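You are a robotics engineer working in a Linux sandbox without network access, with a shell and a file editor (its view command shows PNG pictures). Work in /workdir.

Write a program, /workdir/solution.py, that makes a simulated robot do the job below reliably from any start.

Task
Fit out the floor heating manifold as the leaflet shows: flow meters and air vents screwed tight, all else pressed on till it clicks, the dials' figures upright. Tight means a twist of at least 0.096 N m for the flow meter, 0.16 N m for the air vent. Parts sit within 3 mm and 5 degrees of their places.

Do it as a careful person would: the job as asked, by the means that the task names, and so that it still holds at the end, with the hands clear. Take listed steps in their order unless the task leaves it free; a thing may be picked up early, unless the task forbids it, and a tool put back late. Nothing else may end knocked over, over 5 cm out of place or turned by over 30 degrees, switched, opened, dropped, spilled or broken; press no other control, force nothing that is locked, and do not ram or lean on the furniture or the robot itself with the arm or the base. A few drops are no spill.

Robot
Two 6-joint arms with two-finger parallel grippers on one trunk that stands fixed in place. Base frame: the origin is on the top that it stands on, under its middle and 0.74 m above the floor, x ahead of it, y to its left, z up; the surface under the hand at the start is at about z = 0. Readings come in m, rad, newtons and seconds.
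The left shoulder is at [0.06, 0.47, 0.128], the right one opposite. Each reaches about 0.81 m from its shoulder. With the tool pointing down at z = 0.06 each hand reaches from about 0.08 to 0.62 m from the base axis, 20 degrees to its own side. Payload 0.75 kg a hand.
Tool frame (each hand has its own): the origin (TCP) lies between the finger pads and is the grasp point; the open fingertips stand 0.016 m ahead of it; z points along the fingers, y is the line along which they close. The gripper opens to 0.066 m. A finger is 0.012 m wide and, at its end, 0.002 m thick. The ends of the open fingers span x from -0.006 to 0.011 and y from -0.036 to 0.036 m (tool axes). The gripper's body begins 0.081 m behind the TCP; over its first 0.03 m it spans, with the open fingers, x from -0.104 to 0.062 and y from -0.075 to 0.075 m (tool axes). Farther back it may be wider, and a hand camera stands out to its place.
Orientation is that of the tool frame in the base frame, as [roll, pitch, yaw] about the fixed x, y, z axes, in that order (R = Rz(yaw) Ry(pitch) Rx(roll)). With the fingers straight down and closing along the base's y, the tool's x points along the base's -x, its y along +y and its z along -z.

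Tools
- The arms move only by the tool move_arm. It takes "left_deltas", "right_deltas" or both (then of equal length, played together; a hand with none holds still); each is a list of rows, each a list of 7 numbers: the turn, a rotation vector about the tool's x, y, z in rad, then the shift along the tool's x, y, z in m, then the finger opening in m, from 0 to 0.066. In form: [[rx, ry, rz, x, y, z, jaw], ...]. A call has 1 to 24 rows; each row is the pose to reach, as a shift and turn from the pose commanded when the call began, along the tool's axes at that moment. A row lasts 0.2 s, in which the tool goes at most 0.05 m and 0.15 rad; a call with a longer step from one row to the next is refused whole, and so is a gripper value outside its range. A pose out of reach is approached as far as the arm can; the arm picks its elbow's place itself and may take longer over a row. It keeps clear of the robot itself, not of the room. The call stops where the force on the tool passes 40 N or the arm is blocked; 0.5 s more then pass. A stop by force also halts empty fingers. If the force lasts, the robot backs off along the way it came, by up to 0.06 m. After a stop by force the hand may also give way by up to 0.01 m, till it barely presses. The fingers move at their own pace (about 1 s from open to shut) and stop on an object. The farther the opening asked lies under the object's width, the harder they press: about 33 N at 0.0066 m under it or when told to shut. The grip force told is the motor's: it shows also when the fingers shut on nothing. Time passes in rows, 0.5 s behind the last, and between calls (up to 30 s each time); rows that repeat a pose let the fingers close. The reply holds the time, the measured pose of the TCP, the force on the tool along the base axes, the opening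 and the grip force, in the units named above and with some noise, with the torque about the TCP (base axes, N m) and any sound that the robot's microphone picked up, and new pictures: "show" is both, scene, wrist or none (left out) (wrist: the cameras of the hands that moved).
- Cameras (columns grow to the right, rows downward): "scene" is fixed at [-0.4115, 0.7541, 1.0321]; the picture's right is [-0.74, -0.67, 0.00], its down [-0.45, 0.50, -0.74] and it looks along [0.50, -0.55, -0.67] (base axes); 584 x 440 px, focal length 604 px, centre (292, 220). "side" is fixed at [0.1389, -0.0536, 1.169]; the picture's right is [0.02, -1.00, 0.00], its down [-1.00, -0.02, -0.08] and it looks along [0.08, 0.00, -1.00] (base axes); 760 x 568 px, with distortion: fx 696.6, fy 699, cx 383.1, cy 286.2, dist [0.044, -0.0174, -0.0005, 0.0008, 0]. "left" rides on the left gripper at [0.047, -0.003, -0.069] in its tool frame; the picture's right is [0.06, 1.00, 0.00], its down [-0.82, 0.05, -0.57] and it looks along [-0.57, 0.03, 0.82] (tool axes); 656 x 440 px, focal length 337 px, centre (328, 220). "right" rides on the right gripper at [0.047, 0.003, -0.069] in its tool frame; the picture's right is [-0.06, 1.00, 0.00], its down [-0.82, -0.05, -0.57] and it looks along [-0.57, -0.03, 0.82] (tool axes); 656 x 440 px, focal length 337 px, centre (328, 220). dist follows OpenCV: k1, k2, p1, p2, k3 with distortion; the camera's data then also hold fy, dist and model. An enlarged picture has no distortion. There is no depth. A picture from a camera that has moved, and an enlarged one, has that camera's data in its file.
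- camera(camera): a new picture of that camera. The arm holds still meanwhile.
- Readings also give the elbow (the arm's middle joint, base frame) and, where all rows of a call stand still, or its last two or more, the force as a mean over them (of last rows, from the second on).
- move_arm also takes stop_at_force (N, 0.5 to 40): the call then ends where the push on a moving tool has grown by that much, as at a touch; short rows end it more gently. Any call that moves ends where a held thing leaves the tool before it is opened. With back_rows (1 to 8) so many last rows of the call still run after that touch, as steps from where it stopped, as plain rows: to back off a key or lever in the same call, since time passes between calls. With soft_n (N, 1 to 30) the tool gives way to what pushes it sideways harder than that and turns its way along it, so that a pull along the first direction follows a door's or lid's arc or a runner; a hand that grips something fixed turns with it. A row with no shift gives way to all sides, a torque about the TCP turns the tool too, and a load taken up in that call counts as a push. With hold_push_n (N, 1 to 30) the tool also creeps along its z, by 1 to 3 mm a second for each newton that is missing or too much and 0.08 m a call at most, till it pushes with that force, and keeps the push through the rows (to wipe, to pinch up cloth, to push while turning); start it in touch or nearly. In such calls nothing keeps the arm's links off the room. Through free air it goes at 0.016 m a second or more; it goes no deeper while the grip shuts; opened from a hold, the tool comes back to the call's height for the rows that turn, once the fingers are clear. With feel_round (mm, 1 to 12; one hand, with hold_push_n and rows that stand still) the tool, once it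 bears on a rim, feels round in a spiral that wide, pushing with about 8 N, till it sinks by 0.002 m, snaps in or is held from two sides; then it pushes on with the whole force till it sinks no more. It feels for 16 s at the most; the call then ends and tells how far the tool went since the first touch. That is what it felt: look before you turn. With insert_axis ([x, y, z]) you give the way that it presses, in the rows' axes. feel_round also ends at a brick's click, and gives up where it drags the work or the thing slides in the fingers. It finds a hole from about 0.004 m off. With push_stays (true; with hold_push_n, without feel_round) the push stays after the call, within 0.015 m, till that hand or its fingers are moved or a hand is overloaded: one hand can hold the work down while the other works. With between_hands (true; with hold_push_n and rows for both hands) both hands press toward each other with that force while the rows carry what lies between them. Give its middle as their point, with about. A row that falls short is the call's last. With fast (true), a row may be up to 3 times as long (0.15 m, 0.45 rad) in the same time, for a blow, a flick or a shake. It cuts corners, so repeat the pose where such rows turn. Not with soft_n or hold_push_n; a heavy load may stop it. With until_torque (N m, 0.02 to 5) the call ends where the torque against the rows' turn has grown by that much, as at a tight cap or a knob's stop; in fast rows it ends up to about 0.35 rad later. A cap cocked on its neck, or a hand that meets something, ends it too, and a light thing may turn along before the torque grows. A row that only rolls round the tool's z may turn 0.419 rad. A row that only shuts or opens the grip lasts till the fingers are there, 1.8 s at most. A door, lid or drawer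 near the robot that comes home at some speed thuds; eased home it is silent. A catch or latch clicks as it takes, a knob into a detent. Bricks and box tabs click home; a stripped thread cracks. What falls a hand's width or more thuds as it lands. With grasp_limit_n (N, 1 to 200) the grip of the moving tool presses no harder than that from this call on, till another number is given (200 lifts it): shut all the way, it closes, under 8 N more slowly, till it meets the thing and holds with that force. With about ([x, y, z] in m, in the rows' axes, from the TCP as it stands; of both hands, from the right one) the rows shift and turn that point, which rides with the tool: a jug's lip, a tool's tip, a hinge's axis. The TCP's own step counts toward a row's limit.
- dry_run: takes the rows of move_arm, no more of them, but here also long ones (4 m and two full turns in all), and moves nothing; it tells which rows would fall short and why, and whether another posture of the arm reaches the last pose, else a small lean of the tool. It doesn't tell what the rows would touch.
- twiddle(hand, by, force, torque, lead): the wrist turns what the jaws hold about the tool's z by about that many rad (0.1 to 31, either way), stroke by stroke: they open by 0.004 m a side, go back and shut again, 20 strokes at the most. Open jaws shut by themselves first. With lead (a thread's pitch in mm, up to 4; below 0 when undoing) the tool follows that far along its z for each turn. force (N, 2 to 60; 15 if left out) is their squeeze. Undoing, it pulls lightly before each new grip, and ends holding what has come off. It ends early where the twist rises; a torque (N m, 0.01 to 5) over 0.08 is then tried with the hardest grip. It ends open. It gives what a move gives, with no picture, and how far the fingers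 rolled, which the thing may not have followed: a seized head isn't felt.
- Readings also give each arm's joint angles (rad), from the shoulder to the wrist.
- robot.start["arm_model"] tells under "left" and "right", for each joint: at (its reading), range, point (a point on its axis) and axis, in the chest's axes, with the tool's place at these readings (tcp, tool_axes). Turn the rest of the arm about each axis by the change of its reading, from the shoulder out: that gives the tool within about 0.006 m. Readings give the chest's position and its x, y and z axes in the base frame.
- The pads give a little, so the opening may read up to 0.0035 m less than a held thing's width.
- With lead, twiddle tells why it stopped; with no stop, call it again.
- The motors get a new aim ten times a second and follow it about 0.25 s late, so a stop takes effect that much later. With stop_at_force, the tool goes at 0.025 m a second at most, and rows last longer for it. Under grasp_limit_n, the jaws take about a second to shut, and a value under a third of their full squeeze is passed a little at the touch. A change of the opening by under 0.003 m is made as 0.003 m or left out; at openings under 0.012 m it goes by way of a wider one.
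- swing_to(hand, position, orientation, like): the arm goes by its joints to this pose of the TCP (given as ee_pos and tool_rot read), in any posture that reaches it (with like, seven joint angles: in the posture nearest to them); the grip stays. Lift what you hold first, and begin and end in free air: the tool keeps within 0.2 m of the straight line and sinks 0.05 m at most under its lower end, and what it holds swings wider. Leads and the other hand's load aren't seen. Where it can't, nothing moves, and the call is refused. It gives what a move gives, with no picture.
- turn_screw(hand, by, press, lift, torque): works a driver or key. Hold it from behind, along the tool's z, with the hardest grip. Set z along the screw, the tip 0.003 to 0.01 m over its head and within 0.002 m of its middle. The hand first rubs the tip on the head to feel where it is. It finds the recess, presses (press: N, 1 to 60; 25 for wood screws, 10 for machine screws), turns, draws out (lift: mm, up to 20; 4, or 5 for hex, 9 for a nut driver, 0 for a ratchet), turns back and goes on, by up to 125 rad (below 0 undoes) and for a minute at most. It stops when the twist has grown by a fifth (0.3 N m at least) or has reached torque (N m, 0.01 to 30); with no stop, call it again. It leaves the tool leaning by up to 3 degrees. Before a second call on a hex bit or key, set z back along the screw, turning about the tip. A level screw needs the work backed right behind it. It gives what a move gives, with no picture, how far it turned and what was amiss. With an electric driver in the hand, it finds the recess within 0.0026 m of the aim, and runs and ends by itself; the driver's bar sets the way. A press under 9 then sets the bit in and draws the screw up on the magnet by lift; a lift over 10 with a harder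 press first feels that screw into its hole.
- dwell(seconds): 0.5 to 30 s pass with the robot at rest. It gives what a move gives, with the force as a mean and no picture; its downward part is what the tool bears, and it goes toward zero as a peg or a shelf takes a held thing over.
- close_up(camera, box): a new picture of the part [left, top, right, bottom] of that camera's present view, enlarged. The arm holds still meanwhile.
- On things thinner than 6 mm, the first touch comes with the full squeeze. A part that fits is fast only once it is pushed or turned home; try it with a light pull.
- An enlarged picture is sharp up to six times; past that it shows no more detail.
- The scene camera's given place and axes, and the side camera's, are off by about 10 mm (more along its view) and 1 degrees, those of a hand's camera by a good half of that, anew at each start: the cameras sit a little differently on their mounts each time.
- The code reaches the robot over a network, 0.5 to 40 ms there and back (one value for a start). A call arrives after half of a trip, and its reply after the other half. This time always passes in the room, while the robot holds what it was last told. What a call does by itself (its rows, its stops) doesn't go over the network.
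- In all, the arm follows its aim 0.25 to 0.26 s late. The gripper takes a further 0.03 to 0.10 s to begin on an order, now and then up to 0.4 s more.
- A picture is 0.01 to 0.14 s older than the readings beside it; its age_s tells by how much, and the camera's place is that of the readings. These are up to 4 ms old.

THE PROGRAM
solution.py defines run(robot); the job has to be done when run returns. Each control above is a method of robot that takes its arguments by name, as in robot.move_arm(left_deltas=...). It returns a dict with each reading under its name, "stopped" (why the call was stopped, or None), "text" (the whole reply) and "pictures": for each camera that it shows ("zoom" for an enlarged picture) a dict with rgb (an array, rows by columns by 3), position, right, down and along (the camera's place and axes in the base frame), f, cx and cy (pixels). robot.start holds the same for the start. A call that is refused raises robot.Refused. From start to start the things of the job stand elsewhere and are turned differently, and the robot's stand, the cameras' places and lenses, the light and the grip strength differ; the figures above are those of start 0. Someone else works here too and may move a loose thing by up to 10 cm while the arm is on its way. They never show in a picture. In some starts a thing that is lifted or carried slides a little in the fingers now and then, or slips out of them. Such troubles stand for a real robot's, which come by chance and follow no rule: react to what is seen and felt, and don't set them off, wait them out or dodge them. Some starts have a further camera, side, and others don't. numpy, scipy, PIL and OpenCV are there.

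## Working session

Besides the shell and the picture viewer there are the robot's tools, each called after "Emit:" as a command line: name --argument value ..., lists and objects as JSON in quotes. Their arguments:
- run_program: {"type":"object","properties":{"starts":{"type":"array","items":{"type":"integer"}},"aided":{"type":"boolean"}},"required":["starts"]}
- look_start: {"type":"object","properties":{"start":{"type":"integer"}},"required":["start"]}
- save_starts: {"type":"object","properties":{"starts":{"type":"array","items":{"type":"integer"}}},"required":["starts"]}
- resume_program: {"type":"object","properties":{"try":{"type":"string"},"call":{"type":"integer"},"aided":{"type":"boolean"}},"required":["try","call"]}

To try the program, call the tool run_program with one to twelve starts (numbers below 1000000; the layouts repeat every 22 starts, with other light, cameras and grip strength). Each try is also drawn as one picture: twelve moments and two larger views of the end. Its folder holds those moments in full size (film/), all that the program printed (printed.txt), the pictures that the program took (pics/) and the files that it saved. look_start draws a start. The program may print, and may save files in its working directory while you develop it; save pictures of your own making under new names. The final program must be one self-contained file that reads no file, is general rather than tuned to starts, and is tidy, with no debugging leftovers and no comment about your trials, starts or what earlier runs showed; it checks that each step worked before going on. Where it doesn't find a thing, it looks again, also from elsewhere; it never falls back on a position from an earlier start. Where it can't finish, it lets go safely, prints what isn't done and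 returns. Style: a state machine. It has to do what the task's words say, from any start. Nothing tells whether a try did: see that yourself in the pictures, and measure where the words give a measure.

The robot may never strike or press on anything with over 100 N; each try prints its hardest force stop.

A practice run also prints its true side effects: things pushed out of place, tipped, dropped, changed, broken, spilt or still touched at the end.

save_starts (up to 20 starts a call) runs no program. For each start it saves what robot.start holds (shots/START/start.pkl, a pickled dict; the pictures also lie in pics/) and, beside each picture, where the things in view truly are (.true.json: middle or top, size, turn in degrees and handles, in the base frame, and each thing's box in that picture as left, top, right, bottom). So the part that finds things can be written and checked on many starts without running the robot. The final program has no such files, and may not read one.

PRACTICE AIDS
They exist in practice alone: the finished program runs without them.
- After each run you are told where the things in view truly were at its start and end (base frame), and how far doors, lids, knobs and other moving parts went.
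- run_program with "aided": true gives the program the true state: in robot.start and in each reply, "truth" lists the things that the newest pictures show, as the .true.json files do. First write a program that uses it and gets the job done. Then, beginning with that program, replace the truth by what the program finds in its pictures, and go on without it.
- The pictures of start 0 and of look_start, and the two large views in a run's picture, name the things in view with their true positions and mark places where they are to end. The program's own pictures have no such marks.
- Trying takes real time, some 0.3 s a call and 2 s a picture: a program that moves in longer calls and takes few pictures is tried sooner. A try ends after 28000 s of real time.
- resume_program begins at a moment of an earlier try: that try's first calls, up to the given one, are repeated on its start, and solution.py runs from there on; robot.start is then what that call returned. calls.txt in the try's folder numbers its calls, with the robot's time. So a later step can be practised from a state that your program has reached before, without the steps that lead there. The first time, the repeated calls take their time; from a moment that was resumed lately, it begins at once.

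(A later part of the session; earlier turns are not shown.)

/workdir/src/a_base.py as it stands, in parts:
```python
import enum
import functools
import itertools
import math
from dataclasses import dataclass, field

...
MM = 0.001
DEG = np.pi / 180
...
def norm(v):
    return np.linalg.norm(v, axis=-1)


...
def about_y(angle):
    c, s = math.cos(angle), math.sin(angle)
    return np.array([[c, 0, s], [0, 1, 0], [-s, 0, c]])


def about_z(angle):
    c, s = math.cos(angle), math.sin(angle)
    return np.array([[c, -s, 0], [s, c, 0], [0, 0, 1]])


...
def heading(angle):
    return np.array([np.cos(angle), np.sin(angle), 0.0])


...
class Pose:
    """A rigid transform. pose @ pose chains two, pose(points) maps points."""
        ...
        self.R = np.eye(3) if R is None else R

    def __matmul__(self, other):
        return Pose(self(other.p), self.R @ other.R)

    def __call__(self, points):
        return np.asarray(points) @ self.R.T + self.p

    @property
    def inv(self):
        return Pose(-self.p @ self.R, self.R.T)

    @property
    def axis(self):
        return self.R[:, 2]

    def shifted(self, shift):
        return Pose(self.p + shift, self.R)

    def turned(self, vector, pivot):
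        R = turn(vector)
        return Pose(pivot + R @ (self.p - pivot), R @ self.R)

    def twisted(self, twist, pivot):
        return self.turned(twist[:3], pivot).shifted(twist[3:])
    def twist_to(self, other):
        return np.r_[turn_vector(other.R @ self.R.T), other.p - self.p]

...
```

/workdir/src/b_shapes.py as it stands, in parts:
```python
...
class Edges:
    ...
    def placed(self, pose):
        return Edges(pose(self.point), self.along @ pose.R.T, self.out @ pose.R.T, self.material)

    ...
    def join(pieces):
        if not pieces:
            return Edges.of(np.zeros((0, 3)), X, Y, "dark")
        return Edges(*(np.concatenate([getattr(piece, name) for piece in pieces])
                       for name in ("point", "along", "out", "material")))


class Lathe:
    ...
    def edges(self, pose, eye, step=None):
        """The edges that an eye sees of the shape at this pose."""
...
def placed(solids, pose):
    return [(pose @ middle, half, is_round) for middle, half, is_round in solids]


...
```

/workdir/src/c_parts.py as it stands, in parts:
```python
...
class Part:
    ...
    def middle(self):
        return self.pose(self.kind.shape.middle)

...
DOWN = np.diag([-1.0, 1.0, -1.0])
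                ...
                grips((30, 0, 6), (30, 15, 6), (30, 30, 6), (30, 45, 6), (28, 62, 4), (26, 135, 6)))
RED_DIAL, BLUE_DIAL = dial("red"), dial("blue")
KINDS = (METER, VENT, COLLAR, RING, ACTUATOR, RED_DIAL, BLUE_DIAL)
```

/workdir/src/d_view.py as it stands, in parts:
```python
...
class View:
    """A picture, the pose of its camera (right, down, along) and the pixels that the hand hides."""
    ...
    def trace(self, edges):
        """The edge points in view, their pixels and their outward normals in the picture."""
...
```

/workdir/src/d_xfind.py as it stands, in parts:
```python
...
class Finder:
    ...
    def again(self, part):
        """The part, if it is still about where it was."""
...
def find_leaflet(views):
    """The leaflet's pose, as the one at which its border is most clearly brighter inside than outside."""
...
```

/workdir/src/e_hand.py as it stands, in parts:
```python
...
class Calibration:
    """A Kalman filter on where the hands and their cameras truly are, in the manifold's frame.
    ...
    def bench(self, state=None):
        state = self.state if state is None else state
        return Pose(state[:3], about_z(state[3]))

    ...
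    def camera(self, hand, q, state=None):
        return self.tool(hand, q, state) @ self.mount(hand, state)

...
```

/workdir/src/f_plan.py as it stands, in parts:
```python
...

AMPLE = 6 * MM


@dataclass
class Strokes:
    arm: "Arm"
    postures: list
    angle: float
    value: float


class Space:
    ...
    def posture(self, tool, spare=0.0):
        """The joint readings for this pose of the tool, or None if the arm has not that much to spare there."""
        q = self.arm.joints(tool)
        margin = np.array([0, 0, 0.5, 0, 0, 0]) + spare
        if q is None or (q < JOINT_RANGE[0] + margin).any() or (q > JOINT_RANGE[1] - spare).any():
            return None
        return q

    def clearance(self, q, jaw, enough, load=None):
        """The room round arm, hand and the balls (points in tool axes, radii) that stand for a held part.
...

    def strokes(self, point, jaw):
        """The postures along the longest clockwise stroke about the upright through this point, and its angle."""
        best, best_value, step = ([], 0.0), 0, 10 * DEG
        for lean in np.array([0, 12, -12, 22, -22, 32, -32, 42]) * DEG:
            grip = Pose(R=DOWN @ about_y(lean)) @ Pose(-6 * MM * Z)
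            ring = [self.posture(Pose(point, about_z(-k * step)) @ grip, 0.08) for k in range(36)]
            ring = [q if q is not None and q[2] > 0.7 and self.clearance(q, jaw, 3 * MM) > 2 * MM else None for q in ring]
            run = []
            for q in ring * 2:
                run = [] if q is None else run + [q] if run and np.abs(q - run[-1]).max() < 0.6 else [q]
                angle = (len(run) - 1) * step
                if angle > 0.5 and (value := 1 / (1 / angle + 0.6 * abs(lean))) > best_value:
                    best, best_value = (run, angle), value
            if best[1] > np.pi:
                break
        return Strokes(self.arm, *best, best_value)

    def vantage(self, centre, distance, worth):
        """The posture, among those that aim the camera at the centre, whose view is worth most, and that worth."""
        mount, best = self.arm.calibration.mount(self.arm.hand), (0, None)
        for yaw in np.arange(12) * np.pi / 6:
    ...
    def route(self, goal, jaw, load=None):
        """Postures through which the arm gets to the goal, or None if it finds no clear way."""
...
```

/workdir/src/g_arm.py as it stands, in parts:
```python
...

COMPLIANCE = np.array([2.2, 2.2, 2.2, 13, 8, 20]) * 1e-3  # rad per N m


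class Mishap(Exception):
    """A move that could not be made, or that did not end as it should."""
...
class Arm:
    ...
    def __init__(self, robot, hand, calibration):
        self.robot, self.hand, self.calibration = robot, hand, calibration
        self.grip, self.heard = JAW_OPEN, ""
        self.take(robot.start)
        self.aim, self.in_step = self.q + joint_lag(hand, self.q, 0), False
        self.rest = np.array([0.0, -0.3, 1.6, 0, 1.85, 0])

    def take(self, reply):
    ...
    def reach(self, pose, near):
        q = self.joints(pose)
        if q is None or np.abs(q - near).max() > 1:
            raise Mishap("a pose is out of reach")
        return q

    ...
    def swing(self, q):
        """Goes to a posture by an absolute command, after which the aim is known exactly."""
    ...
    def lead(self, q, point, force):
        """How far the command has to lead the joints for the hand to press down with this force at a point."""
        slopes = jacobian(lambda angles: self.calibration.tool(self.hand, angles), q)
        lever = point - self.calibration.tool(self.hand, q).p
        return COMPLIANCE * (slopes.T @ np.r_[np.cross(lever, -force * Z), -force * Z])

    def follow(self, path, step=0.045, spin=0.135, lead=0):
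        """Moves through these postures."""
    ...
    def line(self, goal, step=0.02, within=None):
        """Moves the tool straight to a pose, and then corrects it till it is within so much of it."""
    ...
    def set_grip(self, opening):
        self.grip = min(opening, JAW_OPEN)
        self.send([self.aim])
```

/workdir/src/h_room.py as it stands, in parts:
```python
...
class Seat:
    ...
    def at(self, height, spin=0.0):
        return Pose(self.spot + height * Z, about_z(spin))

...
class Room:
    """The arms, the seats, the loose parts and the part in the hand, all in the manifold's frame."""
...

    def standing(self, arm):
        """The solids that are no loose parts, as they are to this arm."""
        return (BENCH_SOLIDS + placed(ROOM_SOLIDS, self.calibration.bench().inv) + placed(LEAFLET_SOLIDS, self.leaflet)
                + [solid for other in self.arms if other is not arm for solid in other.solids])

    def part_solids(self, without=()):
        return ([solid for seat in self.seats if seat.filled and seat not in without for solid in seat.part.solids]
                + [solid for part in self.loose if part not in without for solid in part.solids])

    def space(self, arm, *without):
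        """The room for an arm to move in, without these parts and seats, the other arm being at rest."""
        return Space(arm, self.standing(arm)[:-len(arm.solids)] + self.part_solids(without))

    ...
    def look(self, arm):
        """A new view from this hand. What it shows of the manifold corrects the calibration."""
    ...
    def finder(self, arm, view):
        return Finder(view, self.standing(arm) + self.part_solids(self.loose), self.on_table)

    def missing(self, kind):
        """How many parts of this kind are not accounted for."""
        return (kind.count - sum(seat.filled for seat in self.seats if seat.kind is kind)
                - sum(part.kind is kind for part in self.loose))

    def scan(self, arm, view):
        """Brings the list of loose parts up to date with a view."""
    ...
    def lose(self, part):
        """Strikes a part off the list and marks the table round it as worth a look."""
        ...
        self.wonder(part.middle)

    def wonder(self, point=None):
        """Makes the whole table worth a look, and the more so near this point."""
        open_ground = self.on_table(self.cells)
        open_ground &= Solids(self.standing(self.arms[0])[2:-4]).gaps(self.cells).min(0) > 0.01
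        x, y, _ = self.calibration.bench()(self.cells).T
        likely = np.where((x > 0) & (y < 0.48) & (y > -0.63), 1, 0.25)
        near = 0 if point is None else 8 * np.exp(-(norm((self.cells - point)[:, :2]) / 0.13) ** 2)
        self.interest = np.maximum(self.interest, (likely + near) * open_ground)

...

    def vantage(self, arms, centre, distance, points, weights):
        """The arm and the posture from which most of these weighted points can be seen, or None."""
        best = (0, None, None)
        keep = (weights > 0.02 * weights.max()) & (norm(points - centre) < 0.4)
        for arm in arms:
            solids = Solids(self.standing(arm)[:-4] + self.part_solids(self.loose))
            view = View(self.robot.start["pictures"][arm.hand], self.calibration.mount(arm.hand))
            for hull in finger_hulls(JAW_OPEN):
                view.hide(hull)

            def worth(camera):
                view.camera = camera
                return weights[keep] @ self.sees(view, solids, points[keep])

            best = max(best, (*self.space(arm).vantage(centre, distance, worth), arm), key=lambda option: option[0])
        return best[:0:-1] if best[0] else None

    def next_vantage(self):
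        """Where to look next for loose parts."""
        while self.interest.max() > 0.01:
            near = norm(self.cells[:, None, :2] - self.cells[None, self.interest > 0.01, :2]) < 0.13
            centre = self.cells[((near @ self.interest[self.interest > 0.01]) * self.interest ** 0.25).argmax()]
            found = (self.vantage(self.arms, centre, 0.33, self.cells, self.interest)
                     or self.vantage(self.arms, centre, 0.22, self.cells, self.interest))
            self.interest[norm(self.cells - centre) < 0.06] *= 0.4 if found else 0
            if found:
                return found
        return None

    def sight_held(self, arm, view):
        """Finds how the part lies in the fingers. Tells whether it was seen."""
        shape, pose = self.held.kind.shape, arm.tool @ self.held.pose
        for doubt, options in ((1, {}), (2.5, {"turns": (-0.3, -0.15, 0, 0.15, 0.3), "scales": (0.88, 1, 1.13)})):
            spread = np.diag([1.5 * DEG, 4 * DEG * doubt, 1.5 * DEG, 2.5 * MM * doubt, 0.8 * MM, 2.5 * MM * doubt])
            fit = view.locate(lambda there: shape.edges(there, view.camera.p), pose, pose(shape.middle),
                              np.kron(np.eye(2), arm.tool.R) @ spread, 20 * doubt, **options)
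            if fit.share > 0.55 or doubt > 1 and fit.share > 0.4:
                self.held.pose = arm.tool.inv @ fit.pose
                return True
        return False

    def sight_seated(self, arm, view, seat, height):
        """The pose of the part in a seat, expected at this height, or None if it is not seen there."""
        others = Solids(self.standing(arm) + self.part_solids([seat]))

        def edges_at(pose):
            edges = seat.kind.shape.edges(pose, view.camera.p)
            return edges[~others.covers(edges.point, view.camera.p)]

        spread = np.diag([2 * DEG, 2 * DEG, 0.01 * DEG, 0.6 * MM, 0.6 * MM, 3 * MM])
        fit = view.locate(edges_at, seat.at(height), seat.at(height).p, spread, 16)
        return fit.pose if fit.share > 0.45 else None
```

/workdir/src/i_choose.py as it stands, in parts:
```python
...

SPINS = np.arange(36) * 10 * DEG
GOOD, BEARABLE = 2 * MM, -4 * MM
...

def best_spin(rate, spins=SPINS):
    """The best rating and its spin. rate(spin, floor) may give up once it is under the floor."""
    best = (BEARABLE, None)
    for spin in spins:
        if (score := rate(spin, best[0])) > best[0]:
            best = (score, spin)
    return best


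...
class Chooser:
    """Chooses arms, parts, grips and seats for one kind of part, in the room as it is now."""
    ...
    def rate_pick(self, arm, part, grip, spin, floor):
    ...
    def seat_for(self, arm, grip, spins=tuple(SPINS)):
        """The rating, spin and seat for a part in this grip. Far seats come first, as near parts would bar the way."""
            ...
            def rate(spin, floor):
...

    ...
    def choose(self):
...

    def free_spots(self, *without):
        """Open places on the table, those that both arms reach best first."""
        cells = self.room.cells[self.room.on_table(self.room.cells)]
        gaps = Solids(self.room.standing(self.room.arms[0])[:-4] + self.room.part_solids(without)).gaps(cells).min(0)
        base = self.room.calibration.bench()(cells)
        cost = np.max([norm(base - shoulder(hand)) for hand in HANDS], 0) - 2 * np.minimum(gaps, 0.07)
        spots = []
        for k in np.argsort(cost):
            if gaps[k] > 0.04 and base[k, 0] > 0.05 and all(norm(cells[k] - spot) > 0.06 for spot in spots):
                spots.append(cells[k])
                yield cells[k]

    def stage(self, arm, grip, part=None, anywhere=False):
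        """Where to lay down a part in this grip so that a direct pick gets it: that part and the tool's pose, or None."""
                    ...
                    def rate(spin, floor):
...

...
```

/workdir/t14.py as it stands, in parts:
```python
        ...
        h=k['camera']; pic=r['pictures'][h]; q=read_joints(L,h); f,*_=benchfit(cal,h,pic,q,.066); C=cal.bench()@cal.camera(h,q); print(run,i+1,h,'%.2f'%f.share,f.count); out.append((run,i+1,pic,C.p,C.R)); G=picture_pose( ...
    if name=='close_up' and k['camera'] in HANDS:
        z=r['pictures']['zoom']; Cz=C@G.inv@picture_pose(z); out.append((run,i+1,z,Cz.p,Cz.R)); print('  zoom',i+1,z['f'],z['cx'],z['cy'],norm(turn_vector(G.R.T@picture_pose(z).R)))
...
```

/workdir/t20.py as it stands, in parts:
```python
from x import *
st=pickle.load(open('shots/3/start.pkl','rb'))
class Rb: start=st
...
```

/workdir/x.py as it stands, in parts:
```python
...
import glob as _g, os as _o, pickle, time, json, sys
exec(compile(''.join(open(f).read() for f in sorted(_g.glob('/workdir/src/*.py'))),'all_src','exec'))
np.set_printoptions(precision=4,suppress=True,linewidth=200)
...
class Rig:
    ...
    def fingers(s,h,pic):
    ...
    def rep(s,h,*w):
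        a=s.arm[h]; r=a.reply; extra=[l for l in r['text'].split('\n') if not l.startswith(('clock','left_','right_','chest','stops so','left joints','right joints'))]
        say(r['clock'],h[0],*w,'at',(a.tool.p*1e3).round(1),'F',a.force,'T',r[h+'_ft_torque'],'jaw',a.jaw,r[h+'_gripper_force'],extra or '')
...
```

```bash
cd /workdir; python3 - <<'E'
s=open('src/h_room.py').read()
i=s.index("    def standing(self, arm):"); j=s.index("    def part_solids")
s=s[:i]+'''    @property
    def fixtures(self):
        return BENCH_SOLIDS + placed(ROOM_SOLIDS, self.calibration.bench().inv) + placed(LEAFLET_SOLIDS, self.leaflet)

    def standing(self, arm):
        """The solids that are no parts, as they are to this arm."""
        return self.fixtures + [solid for other in self.arms if other is not arm for solid in other.solids]

'''+s[j:]
s=s.replace("self.standing(arm)[:-len(arm.solids)]","self.fixtures").replace("self.standing(self.arms[0])[2:-4]","self.fixtures[2:]").replace("self.standing(arm)[:-4]","self.fixtures")
s=s.replace('''            best = max(best, (*self.space(arm).vantage(centre, distance, worth), arm), key=lambda option: option[0])
        return best[:0:-1] if best[0] else None
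''','''            value, q = self.space(arm).vantage(centre, distance, worth)
            value *= 0.7 if arm.at_rest else 1
            if value > best[0]:
                best = (value, arm, q)
        return best[1:] if best[0] else None
''')
open('src/h_room.py','w').write(s)
s=open('src/i_choose.py').read()
s=s.replace("self.room.standing(self.room.arms[0])[:-4]","self.room.fixtures")
open('src/i_choose.py','w').write(s)
s=open('src/g_arm.py').read()
s=s.replace("        self.rest = np.array([0.0, -0.3, 1.6, 0, 1.85, 0])\n","")
s=s.replace("# rad per N m\n","# rad per N m\nREST = np.array([0.0, -0.3, 1.6, 0, 1.85, 0])\n")
s=s.replace('''    @property
    def solids(self):''','''    @property
    def at_rest(self):
        return np.abs(self.q - REST)[:3].max() < 0.2

    @property
    def solids(self):''')
open('src/g_arm.py','w').write(s)
E
cat > src/j_job.py <<'E'


# ---------------------------------------------------------------- the job

class State(enum.Enum):
    """Each state is the method of Job of the same name, which returns the next state."""
    LOCATE = "find the manifold and the leaflet"
    SURVEY = "look for all the loose parts"
    PLAN = "choose the next part"
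    SEARCH = "look for a part that is missing"
    APPROACH = "bring the hand over the part"
    GRASP = "take the part"
    CARRY = "bring the part over its seat"
    SET_DOWN = "lay the part on the table for another grip"
    INSERT = "put the part into its seat"
    PRESS = "press the part till it clicks"
    RELEASE = "let go and check the part in its seat"
    SCREW = "screw the part tight"
    RECOVER = "get clear after a mishap"
    FINISH = "let go, withdraw and report"
    END = "end"


MOST_STATES, MOST_TRIES, MOST_SEARCHES, MOST_MISHAPS = 900, 8, 30, 40
PRESS_FORCES = (12, 20, 27, 33)
THREAD_PITCH, TIGHT_MARGIN = 1.6 * MM, 1.35


class Job:
    def __init__(self, robot):
        self.room = Room(robot)
        self.arm = self.room.arms[0]
        self.pick = self.seat = self.spin = None
        self.spoilt = []
        self.searches = self.mishaps = 0

    def run(self, state=State.LOCATE):
        for count in itertools.count():
            if state is State.END:
                return
            if count == MOST_STATES:
                state = State.FINISH
            state = self.step(state)

    def step(self, state):
        try:
            return getattr(self, state.name.lower())()
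        except Mishap as mishap:
            print(f"Could not {state.value}: {mishap}.")
            self.mishaps += 1
            return State.RECOVER if self.mishaps < MOST_MISHAPS else State.FINISH

    # -- moves that several states use

    def go(self, arm, q, opening=None):
        """Takes an arm to a posture through free air."""
        held = self.room.held
        if not arm.in_step:
            arm.swing(arm.q)
        load = held and (held.pose(held.kind.shape.hull), 0)
        path = self.room.space(arm).route(q, max(arm.jaw, opening or 0), load)
        if path is None:
            raise Mishap("there is no clear way")
        arm.grip = opening or arm.grip
        arm.follow(path, spin=0.135 if held else 0.25)

    def travel(self, arm, q, opening=None):
        """The same, once the other arm is out of the way."""
        for other in self.room.arms:
            if other is not arm and not other.at_rest:
                self.arm = other
                self.go(other, REST, JAW_OPEN)
        self.arm = arm
        self.go(arm, q, opening)

    def travel_to(self, arm, tool, opening=None):
        q = self.room.space(arm).posture(tool)
        if q is None:
            raise Mishap("a pose is out of reach")
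        self.travel(arm, q, opening)

    def look_from(self, arm, q):
        self.travel(arm, q, JAW_OPEN)
        return self.room.look(arm)

    def check_hold(self):
        if abs(self.arm.jaw - self.room.held.kind.width + 2 * MM) > 5.5 * MM:
            raise Mishap(f"the {self.room.held.kind.name} is not in the grip")

    def look_at_held(self):
        """Checks the hold and finds the part in the fingers. Tells whether it was seen."""
        self.check_hold()
        view = self.room.look(self.arm)
        seen = self.room.sight_held(self.arm, view)
        if seen and self.room.held.kind in DIALS:
            dial = Part(self.room.held.kind, self.arm.tool @ self.room.held.pose)
            if self.room.read_dial(self.arm, view, dial):
                self.room.held = Part(dial.kind, self.arm.tool.inv @ dial.pose, read=True)
        return seen

    def tool_for(self, height, offset=0):
        """The tool's pose that has the held part upright over its seat at this height."""
        return self.seat.at(height, self.spin).shifted(offset) @ self.room.held.pose.inv

    @property
    def held_end(self):
        return (self.arm.tool @ self.room.held.pose).p

    def let_go(self, kind):
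        self.arm.line(self.arm.tool)
        self.room.held = None
        self.arm.set_grip(kind.width + PLAY)
        self.arm.line(backed(self.arm.tool, STAND_OFF))

    # -- the states

    def locate(self):
        room, views = self.room, []
        for arm in room.arms[::-1]:
            side, anchored = SIDE[arm.hand], 0
            for x, y, z, yaw, tilt in ((-70, 140, 270, -40, 0), (-20, 70, 210, -110, -20), (20, 150, 220, 10, 5),
                                       (-120, 100, 290, -10, 0), (-40, 230, 280, -70, 0), (-60, 30, 260, -50, -15)):
                tool = Pose(np.array([x, y * side, z]) * MM, about_z(yaw * side * DEG) @ DOWN @ about_y(tilt * DEG))
                q = room.space(arm).posture(tool, 0.05)
                if q is not None and anchored < 3:
                    view = self.look_from(arm, q)
                    anchored += view.anchored
                    views += [(arm, view)] * view.anchored
            if anchored < 2:
                print("The manifold was not found.")
                return State.FINISH
        room.leaflet = find_leaflet([view for _, view in views])[0]
        room.wonder()
        for arm, view in views:
            room.scan(arm, view)
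        return State.SURVEY

    def survey(self):
        room = self.room
        self.searches += 1
        if any(room.missing(kind) > 0 for kind in KINDS) and self.searches < 16 and (vantage := room.next_vantage()):
            room.scan(vantage[0], self.look_from(*vantage))
            return State.SURVEY
        self.searches = 0
        return State.PLAN

    def plan(self):
        seats = [seat for seat in self.room.seats if not seat.done]
        if not seats or any(seat.tries >= MOST_TRIES for seat in seats):
            return State.FINISH
        if filled := [seat for seat in seats if seat.filled]:
            self.seat = filled[0]
            return State.SCREW
        self.pick = Chooser(self.room, seats[0].kind, self.spoilt).choose()
        return State.APPROACH if self.pick else State.SEARCH

    def search(self):
        room = self.room
        self.searches += 1
        if self.searches > MOST_SEARCHES:
            return State.FINISH
        if self.searches == 1:
            kind = next(seat.kind for seat in room.seats if not seat.done)
            for part in room.loose:
                if part.kind is kind:
                    part.doubt = 10 * MM
                    room.wonder(part.middle)
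        if room.interest.sum() < 15:
            room.wonder()
        if vantage := room.next_vantage():
            room.scan(vantage[0], self.look_from(*vantage))
        return State.PLAN

    def approach(self):
        room, pick = self.room, self.pick
        arm, part, planned = pick.arm, pick.part, pick.tool
        self.travel_to(arm, backed(planned, STAND_OFF), part.kind.width + 2 * PLAY)
        view = room.look(arm)
        part.doubt = max(part.doubt, 3 * MM)
        room.scan(arm, view)
        if part not in room.loose:
            return State.PLAN
        if part.kind in DIALS and not part.read and room.read_dial(arm, view, part):
            return State.PLAN
        rating = Chooser(room, part.kind).rate_pick(arm, part, pick.grip, pick.spin, -math.inf)
        shift = planned.twist_to(pick.tool)
        if norm(shift[3:]) > 12 * MM or norm(shift[:3]) > 0.4 or rating < min(0, pick.score - 1.5 * MM):
            return State.PLAN
        return State.GRASP

    def grasp(self):
        room, pick = self.room, self.pick
        arm, part = pick.arm, pick.part
        self.spoilt.append(dataclasses.replace(pick, part=dataclasses.replace(part)))
        if room.space(arm, part).rate([pick.tool], arm.jaw) < GOOD:
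            arm.grip = part.kind.width + PLAY
        arm.line(backed(pick.tool, 16 * MM))
        found = room.finder(arm, room.look(arm)).again(part)
        if not found:
            arm.line(backed(arm.tool, STAND_OFF - 16 * MM))
            room.lose(part)
            return State.PLAN
        part.pose = found.pose
        arm.line(backed(pick.tool, 14 * MM), within=1 * MM)
        arm.line(pick.tool, step=6 * MM)
        room.loose.remove(part)
        room.held = Part(part.kind, arm.tool.inv @ part.pose, read=part.read)
        room.held.pose.p[1] -= room.held.middle[1]
        arm.set_grip(0)
        self.check_hold()
        arm.line(arm.tool.shifted(0.035 * Z))
        self.searches = 0
        if not self.look_at_held():
            return State.SET_DOWN
        self.spoilt.pop()
        return State.CARRY

    def carry(self):
        held, arm = self.room.held, self.arm
        if held.kind in DIALS and not held.read:
            return State.SET_DOWN
        spins = (0.0,) if held.read else tuple(SPINS)
        _, self.spin, self.seat = Chooser(self.room, held.kind).seat_for(arm, held.pose.inv, spins)
        if self.seat is None:
            return State.SET_DOWN
        self.travel_to(arm, self.tool_for(self.seat.mouth + HOVER))
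        return State.INSERT if self.look_at_held() else State.SET_DOWN

    def set_down(self):
        room, arm, held = self.room, self.arm, self.room.held
        chooser = Chooser(room, held.kind)
        staged = chooser.stage(arm, held.pose.inv) or chooser.stage(arm, held.pose.inv, anywhere=True)
        if not staged:
            return State.FINISH
        laid, tool = staged
        self.travel_to(arm, tool.shifted(0.035 * Z))
        end = tool @ held.pose
        self.look_at_held()
        tool = end @ room.held.pose.inv
        arm.line(tool.shifted(8 * MM * Z))
        arm.line(tool.shifted(-1.5 * MM * Z), step=4 * MM)
        self.let_go(held.kind)
        laid.doubt = 10 * MM
        room.loose.append(laid)
        room.scan(arm, room.look(arm))
        return State.PLAN

    def sink(self, offset):
        """Lowers the part till it bears on something. Tells whether it has entered its seat."""
        seat, height = self.seat, self.held_end[2]
        while height > seat.home - 3 * MM and self.held_end[2] - height < 2.5 * MM and "snap" not in self.arm.heard:
            height -= 3 * MM
            self.arm.line(self.tool_for(height, offset))
        return self.held_end[2] < (seat.gate + seat.entered) / 2

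    def insert(self):
        seat, arm = self.seat, self.arm
        seat.tries += 1
        arm.heard = ""
        if seat.mouth > seat.gate:
            arm.line(self.tool_for(seat.mouth + 3 * MM), within=1.2 * MM)
            arm.line(self.tool_for(seat.gate + 8 * MM), step=12 * MM)
        for k in range(8):
            offset = (k > 1) * 1.4 * MM * heading(2.1 * k + (k > 4) * np.pi / 3)
            arm.line(self.tool_for(seat.gate + 4 * MM, offset), within=1 * MM)
            if not self.look_at_held():
                break
            arm.line(self.tool_for(seat.gate + 3 * MM, offset), within=0.5 * MM)
            if self.sink(offset):
                return State.RELEASE if seat.torque else State.PRESS
        arm.line(self.tool_for(seat.mouth + HOVER))
        return State.SET_DOWN

    def press(self):
        arm = self.arm
        for force in PRESS_FORCES:
            if "snap" not in arm.heard:
                arm.press(self.tool_for(self.held_end[2]), self.held_end, force)
        return State.RELEASE

    def release(self):
        room, arm, seat = self.room, self.arm, self.seat
        self.let_go(seat.kind)
        seat.filled = True
        pose = room.sight_seated(arm, room.look(arm), seat, seat.entered if seat.torque else seat.home)
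        seat.done = not seat.torque
        return State.PLAN

    def screw(self):
        room, seat = self.room, self.seat
        seat.tries += 1
        opening, point = seat.kind.width + 1.5 * PLAY, seat.at(seat.entered + 38 * MM).p
        strokes = max((room.space(arm, seat).strokes(point, opening) for arm in room.arms), key=lambda option: option.value)
        arm = strokes.arm
        if not strokes.postures:
            return State.FINISH
        self.travel_to(arm, backed(room.calibration.tool(arm.hand, strokes.postures[0]), STAND_OFF), opening)
        pose = room.sight_seated(arm, room.look(arm), seat, seat.entered)
        tools = strokes.tools
        turned, tight = 0, 0
        while turned < 6 * 2 * np.pi:
            drop = min(THREAD_PITCH * turned / (2 * np.pi), seat.entered - seat.home) * Z
            postures = [arm.reach(tool.shifted(-drop), q) for tool, q in zip(tools, strokes.postures)]
            arm.line(tools[0].shifted(-drop), within=1 * MM)
            arm.set_grip(0)
            for stretch in np.array_split(postures[1:], math.ceil(strokes.angle / 1.6)):
                arm.follow(stretch, spin=strokes.spin, lead=arm.lead(stretch[-1], point, 4))
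                turned += len(stretch) * 10 * DEG
                tight = tight + 1 if arm.twist > TIGHT_MARGIN * seat.torque else max(0, tight - 1)
                if tight >= 2 and turned > 2.2 * 2 * np.pi:
                    break
            arm.set_grip(opening)
            if tight >= 2 and turned > 2.2 * 2 * np.pi:
                seat.done = True
                break
            arm.follow(postures[-2::-1], spin=max(strokes.spin, 0.25))
        arm.line(backed(arm.tool, STAND_OFF))
        pose = room.sight_seated(arm, room.look(arm), seat, seat.home)
        return State.PLAN

    def recover(self):
        room, arm, held = self.room, self.arm, self.room.held
        if held and abs(arm.jaw - held.kind.width + 2 * MM) < 5.5 * MM:
            arm.line(arm.tool.shifted(0.025 * Z))
            self.look_at_held()
            return State.CARRY
        room.held = None
        if held:
            room.wonder((arm.tool @ held.pose).p)
        if arm.grip == 0:
            arm.set_grip(max(arm.jaw, held.kind.width if held else 0) + PLAY)
        arm.line(backed(arm.tool, 0.03))
        room.scan(arm, room.look(arm))
        return State.PLAN

    def finish(self):
        for arm in self.room.arms:
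            if not arm.at_rest:
                self.go(arm, REST, JAW_OPEN)
        undone = [seat.name for seat in self.room.seats if not seat.done]
        print("Not done: " + ", ".join(undone) if undone else "The manifold is fitted out.")
        return State.END


def run(robot):
    Job(robot).run()
E
python3 - <<'E'
s=open('/workdir/src/f_plan.py').read()
i=s.index("    def strokes(self"); j=s.index("    def vantage")
s=s[:i]+'''    def strokes(self, point, jaw):
        """The best clockwise stroke about the upright through a point: a long one, with little lean."""
        best = Strokes(self.arm, [], [], 0)
        for lean in np.array([0, 12, -12, 22, -22, 32, -32, 42]) * DEG:
            grip = Pose(R=DOWN @ about_y(lean)) @ Pose(-6 * MM * Z)
            ring, run = [], []
            for spin in SPINS:
                tool = Pose(point, about_z(-spin)) @ grip
                q = self.posture(tool, 0.1)
                clear = q is not None and self.posture(backed(tool, STAND_OFF), 0.05) is not None
                ring.append((tool, q) if clear and self.clearance(q, jaw, 3 * MM) > 2 * MM else None)
            for stop in ring * 2:
                run = [] if not stop else run + [stop] if run and np.abs(stop[1] - run[-1][1]).max() < 0.6 else [stop]
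                if len(run) > 3 and (strokes := Strokes(self.arm, *zip(*run), lean)).value > best.value:
                    best = strokes
            if best.angle > np.pi:
                break
        return best

'''+s[j:]
s=s.replace('''AMPLE = 6 * MM


@dataclass
class Strokes:
    arm: "Arm"
    postures: list
    angle: float
    value: float
''','''AMPLE, GOOD, BEARABLE = 6 * MM, 2 * MM, -4 * MM  # ratings of a pose
STAND_OFF, HOVER, PLAY = 45 * MM, 10 * MM, 8 * MM
SPINS = np.arange(36) * 10 * DEG


def backed(tool, distance):
    return tool.shifted(-distance * tool.axis)


@dataclass
class Strokes:
    """The poses and postures, one of the spins apart, through which a hand turns a screwed part."""
    arm: "Arm"
    tools: tuple
    postures: tuple
    lean: float

    @property
    def angle(self):
        return max(0, len(self.tools) - 1) * SPINS[1]

    @property
    def value(self):
        return self.angle / (1 + 0.6 * abs(self.lean) * self.angle)

    @property
    def spin(self):
        return 0.135 if self.lean else 0.35
''')
open('/workdir/src/f_plan.py','w').write(s)
s=open('/workdir/src/i_choose.py').read()
i=s.index("SPINS = np"); j=s.index("def best_spin")
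s=s[:i]+s[j:]
open('/workdir/src/i_choose.py','w').write(s)
s=open('/workdir/src/c_parts.py').read()
s=s.replace('RED_DIAL, BLUE_DIAL = dial','DIALS = RED_DIAL, BLUE_DIAL = dial')
open('/workdir/src/c_parts.py','w').write(s)
s=open('/workdir/src/a_base.py').read()
s=s.replace("import enum\n","import dataclasses\nimport enum\n").replace("import dataclass, field","import dataclass")
open('/workdir/src/a_base.py','w').write(s)
s=open('/workdir/src/h_room.py').read()
s+='''
    def read_dial(self, arm, view, dial):
        dial.read = True
        return True
'''
open('/workdir/src/h_room.py','w').write(s)
E
cat > harness.py <<'E'


# ================= development harness (not part of the final program)
import os as _os, pickle as _pk, time as _time, sys as _sys, traceback as _tb, json as _json
np.set_printoptions(precision=1, suppress=True, linewidth=200)
_S = {'clock': 0, 'calls': 0, 'n': 0, 'log': []}
def say(*a): print('%.0f #%d' % (_S['clock'], _S['calls']), *a, file=open('dev.txt', 'a'))
def _tw(t): return t * np.r_[[1 / DEG] * 3, [1e3] * 3]
class _Robot:
    def __init__(s, r): s.__dict__.update(r=r, start=r.start, Refused=r.Refused)
    def __getattr__(s, name):
        if name.startswith('__'): raise AttributeError(name)
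        def f(**k):
            _S['calls'] += 1
            try: r = getattr(s.r, name)(**k)
            except s.Refused: _S['calls'] -= 1; raise
            _S['clock'] = r.get('clock', _S['clock'])
            extra = [l for l in r['text'].split('\n') if l and not l.startswith(('clock', 'left', 'right', 'chest', 'stops so', 'taken', 'truth'))]
            if extra and name not in ('camera', 'close_up'): say('      !', name, str(extra)[:300])
            return r
        return f
def _wrap(cls, name, after):
    old = getattr(cls, name)
    def new(s, *a, **k):
        t = _time.process_time(); r = old(s, *a, **k); _S['t' + name] = _S.get('t' + name, 0) + _time.process_time() - t
        after(s, r, *a, **k); return r
    setattr(cls, name, new)
_COL = [(255,0,255),(0,255,0),(255,255,0),(0,255,255),(255,0,0),(0,0,255),(255,0,0)]
def _keep(view, tag, *E):
    im = view.rgb.copy()
    for e in E:
        e, px, n = view.trace(e)
        for p, m in zip(px, e.material): cv2.circle(im, tuple((p * 16).round().astype(int).tolist()), 12, _COL[m], -1, cv2.LINE_AA, 4)
    cv2.imwrite('o%04d_%s.jpg' % (_S['calls'], tag), im[..., ::-1], [1, 88])
def _desc(p): return '%s %s tilt %.0f d%.1f' % (p.kind.name, (p.middle * 1e3).round(), np.arccos(np.clip(p.pose.axis[2], -1, 1)) / DEG, p.doubt * 1e3)
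_old_absorb = Calibration.absorb
def _absorb(s, at, pivot, fit): _S['fit'] = '%.2f %d %s' % (fit.share, fit.count, _tw(Pose(pivot).twist_to(fit.pose @ Pose(pivot)))); _old_absorb(s, at, pivot, fit)
Calibration.absorb = _absorb
def _look(s, v, arm):
    say('    look', arm.hand[0], _S['fit'] if v.anchored else 'free'); _S['view'] = v
    _pk.dump(dict(rgb=v.rgb, f=v.f, centre=v.centre, cam=(v.camera.p, v.camera.R), tool=(arm.tool.p, arm.tool.R), jaw=arm.jaw, hand=arm.hand, q=arm.q, bench=s.calibration.state[:4].copy(), leaflet=(s.leaflet.p, s.leaflet.R), state=_S.get('state'),
                  held=s.held and (s.held.kind.name, s.held.pose.p, s.held.pose.R), seats=[(t.filled, t.done) for t in s.seats], loose=[(p.kind.name, p.pose.p, p.pose.R, p.doubt) for p in s.loose], other=[a.q for a in s.arms]), open('v%04d.pk' % _S['calls'], 'wb'))
_wrap(Room, 'look', _look)
def _scan(s, r, arm, view):
    _keep(view, 'scan', *[p.kind.shape.edges(p.pose, view.camera.p) for p in s.loose]); now = {id(p): _desc(p) for p in s.loose}; was = _S.get('known', {})
    say('    scan missing', [s.missing(k) for k in KINDS], 'interest %.0f' % s.interest.sum(), '+', [d for i, d in now.items() if i not in was], '-', [d for i, d in was.items() if i not in now]); _S['known'] = now; _S.setdefault('refs', []).extend(s.loose)
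_wrap(Room, 'scan', _scan)
_old_locate = View.locate
def _locate(s, *a, **k): f = _S['last'] = _old_locate(s, *a, **k); return f
View.locate = _locate
def _held(s, r, arm, view):
    H = s.held.pose; say('    held', r, '%.2f %d' % (_S['last'].share, _S['last'].count), 'mid', s.held.middle * 1e3, 'lean %.1f %.1f' % (np.arctan2(H.axis[0], -H.axis[2]) / DEG, np.arcsin(H.axis[1]) / DEG), 'jaw %.1f' % (arm.jaw * 1e3))
    _keep(view, 'held', s.held.kind.shape.edges(arm.tool @ H, view.camera.p))
_wrap(Room, 'sight_held', _held)
def _seated(s, r, arm, view, seat, height):
    f = _S['last']; say('    seated', seat.name, r is not None, '%.2f %d' % (f.share, f.count), _tw(seat.at(seat.home).twist_to(f.pose))); _keep(view, 'seated', seat.kind.shape.edges(f.pose, view.camera.p))
_wrap(Room, 'sight_seated', _seated)
def _choose(s, p):
    say('  pick', p and (p.arm.hand, _desc(p.part), 'lean %.0f' % (np.arctan2(-p.grip.axis[0], -p.grip.axis[2]) / DEG), 'spin %.0f' % (p.spin / DEG), 'score %.1f' % (p.score * 1e3)))
_wrap(Chooser, 'choose', _choose)
def _line(s, r, goal, *a, **k):
    if _S.get('state') in ('GRASP', 'INSERT', 'SET_DOWN'): say('      line z %.1f' % (goal.p[2] * 1e3), _tw(goal.twist_to(s.tool))[3:], 'F', s.force)
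_wrap(Arm, 'line', _line)
_wrap(Arm, 'press', lambda s, r, tool, point, force: say('      press', force, 'z %.1f' % (point[2] * 1e3), _tw(tool.twist_to(s.tool)), 'F', s.force))
def _follow(s, r, path, *a, **k):
    if 'lead' in k: say('      turn %.0f twist %.2f z %.1f jaw %.1f' % (len(path) * 10, s.twist, s.tool.p[2] * 1e3, s.jaw * 1e3), 'F', s.force)
_wrap(Arm, 'follow', _follow)
_wrap(Space, 'strokes', lambda s, r, *a: say('    strokes', s.arm.hand, 'lean %.0f angle %.0f' % (r.lean / DEG, r.angle / DEG)))
for _c, _n in ((Space, 'route'), (Room, 'next_vantage')): _wrap(_c, _n, lambda *a, **k: None)
class _Pickler(_pk.Pickler):
    def persistent_id(s, o):
        if isinstance(o, _Robot): return 'robot'
        if isinstance(o, Kind): return o.name
        if isinstance(o, State): return 'S:' + o.name
    def reducer_override(s, o):
        if isinstance(o, type) and globals().get(o.__name__) is o and o.__module__ == __name__: return eval, ('__import__("builtins")._G[%r]' % o.__name__,)
        return NotImplemented
class _Unpickler(_pk.Unpickler):
    def persistent_load(s, i): return _S['robot'] if i == 'robot' else State[i[2:]] if i[:2] == 'S:' else next(k for k in KINDS if k.name == i)
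import builtins as _b; _b._G = globals()
_old_step = Job.step
def _step(s, state):
    _S['state'] = state.name; say(state.name, s.seat.name if s.seat and state.name in ('INSERT', 'SCREW') else '')
    with open('j%04d.pk' % _S['calls'], 'wb') as f: _Pickler(f).dump((s, state, _S['calls']))
    r = _old_step(s, state)
    return _HOOK(s, state, r)
Job.step = _step
def _HOOK(job, state, nxt): return nxt
_RESUME = None
def run(robot):
    R = _S['robot'] = _Robot(robot)
    try:
        if _RESUME:
            job, state, _S['calls'] = _Unpickler(open(_RESUME, 'rb')).load(); R.start = _pk.load(open(_os.path.dirname(_RESUME) + '/start.pk', 'rb'))
        else:
            job, state = Job(R), State.LOCATE
        _pk.dump(R.start, open('start.pk', 'wb'))
        job.run(state)
    except Exception:
        say(_tb.format_exc()); print('crashed')
    say({k: round(v) for k, v in _S.items() if k[0] == 't'}, 'cpu', round(_time.process_time()))
E
cat > mk.py <<'E'
# usage: mk.py [final] | [hook.py ...] [resume=path]
import sys,glob
s=''.join(open(f).read() for f in sorted(glob.glob('/workdir/src/*.py')))
if 'final' not in sys.argv:
    s+=open('/workdir/harness.py').read().replace("print(f\"Could","say(f\"Could")
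    s=s.replace('print(f"Could not','say(f"!! Could not')
    for a in sys.argv[1:]:
        s+='\n_RESUME=%r\n'%('/workdir/'+a[7:]) if a.startswith('resume=') else '\n'+open(a).read()
compile(s,'solution','exec'); open('/workdir/solution.py','w').write(s)
E
cat > h_survey.py <<'E'
def _HOOK(job,state,nxt):
    if nxt is State.PLAN:
        with open('world.pk','wb') as f: _Pickler(f).dump((job,nxt,_S['calls']))
        return State.END
    return nxt
E
python3 mk.py h_survey.py; python3 -m pyflakes solution.py 2>&1 | head
```

```text
python3.13: No module named pyflakes
```

Emit:
run_program --starts '[0]' --aided true

```text
start 0: the program ran to its end; ended at 114 s after 55 calls; force stops 0; side effects: none; picture: runs/015_start0/film.png
truly, at the start (base frame, m): flow meter middle [0.203, 0.189, 0.011], turned 111.0 degrees; locking collar middle [0.432, -0.198, 0.008], turned -36.0 degrees; adapter ring middle [0.2, -0.521, 0.006], turned 142.0 degrees; valve actuator middle [0.314, -0.332, 0.026], turned -107.0 degrees; flow meter middle [0.39, 0.144, 0.011], turned 7.0 degrees; locking collar middle [0.022, -0.325, 0.008], turned 106.0 degrees; adapter ring middle [0.473, -0.265, 0.006], turned -71.0 degrees; valve actuator middle [0.088, -0.099, 0.026], turned -144.0 degrees; flow meter middle [0.126, 0.033, 0.011], turned 94.0 degrees; locking collar middle [0.114, -0.199, 0.008], turned -94.0 degrees; adapter ring middle [0.236, -0.414, 0.006], turned -52.0 degrees; valve actuator middle [0.514, -0.378, 0.026], turned -165.0 degrees; flow meter middle [0.397, 0.083, 0.011], turned -25.0 degrees; locking collar middle [0.301, -0.264, 0.008], turned 27.0 degrees; adapter ring middle [0.159, -0.309, 0.006], turned -172.0 degrees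; valve actuator middle [0.345, -0.5, 0.026], turned -139.0 degrees
truly, at the end (base frame, m): flow meter middle [0.203, 0.189, 0.011], turned 111.0 degrees; locking collar middle [0.432, -0.198, 0.008], turned -36.0 degrees; adapter ring middle [0.2, -0.521, 0.006], turned 142.0 degrees; valve actuator middle [0.314, -0.332, 0.026], turned -107.0 degrees; flow meter middle [0.39, 0.144, 0.011], turned 7.0 degrees; locking collar middle [0.022, -0.325, 0.008], turned 106.0 degrees; adapter ring middle [0.473, -0.265, 0.006], turned -71.0 degrees; valve actuator middle [0.088, -0.099, 0.026], turned -144.0 degrees; flow meter middle [0.126, 0.033, 0.011], turned 94.0 degrees; locking collar middle [0.114, -0.199, 0.008], turned -94.0 degrees; adapter ring middle [0.236, -0.414, 0.006], turned -52.0 degrees; valve actuator middle [0.514, -0.378, 0.026], turned -165.0 degrees; flow meter middle [0.397, 0.083, 0.011], turned -25.0 degrees; locking collar middle [0.301, -0.264, 0.008], turned 27.0 degrees; adapter ring middle [0.159, -0.309, 0.006], turned -172.0 degrees; valve actuator middle [0.345, -0.5, 0.026], turned -139.0 degrees
```

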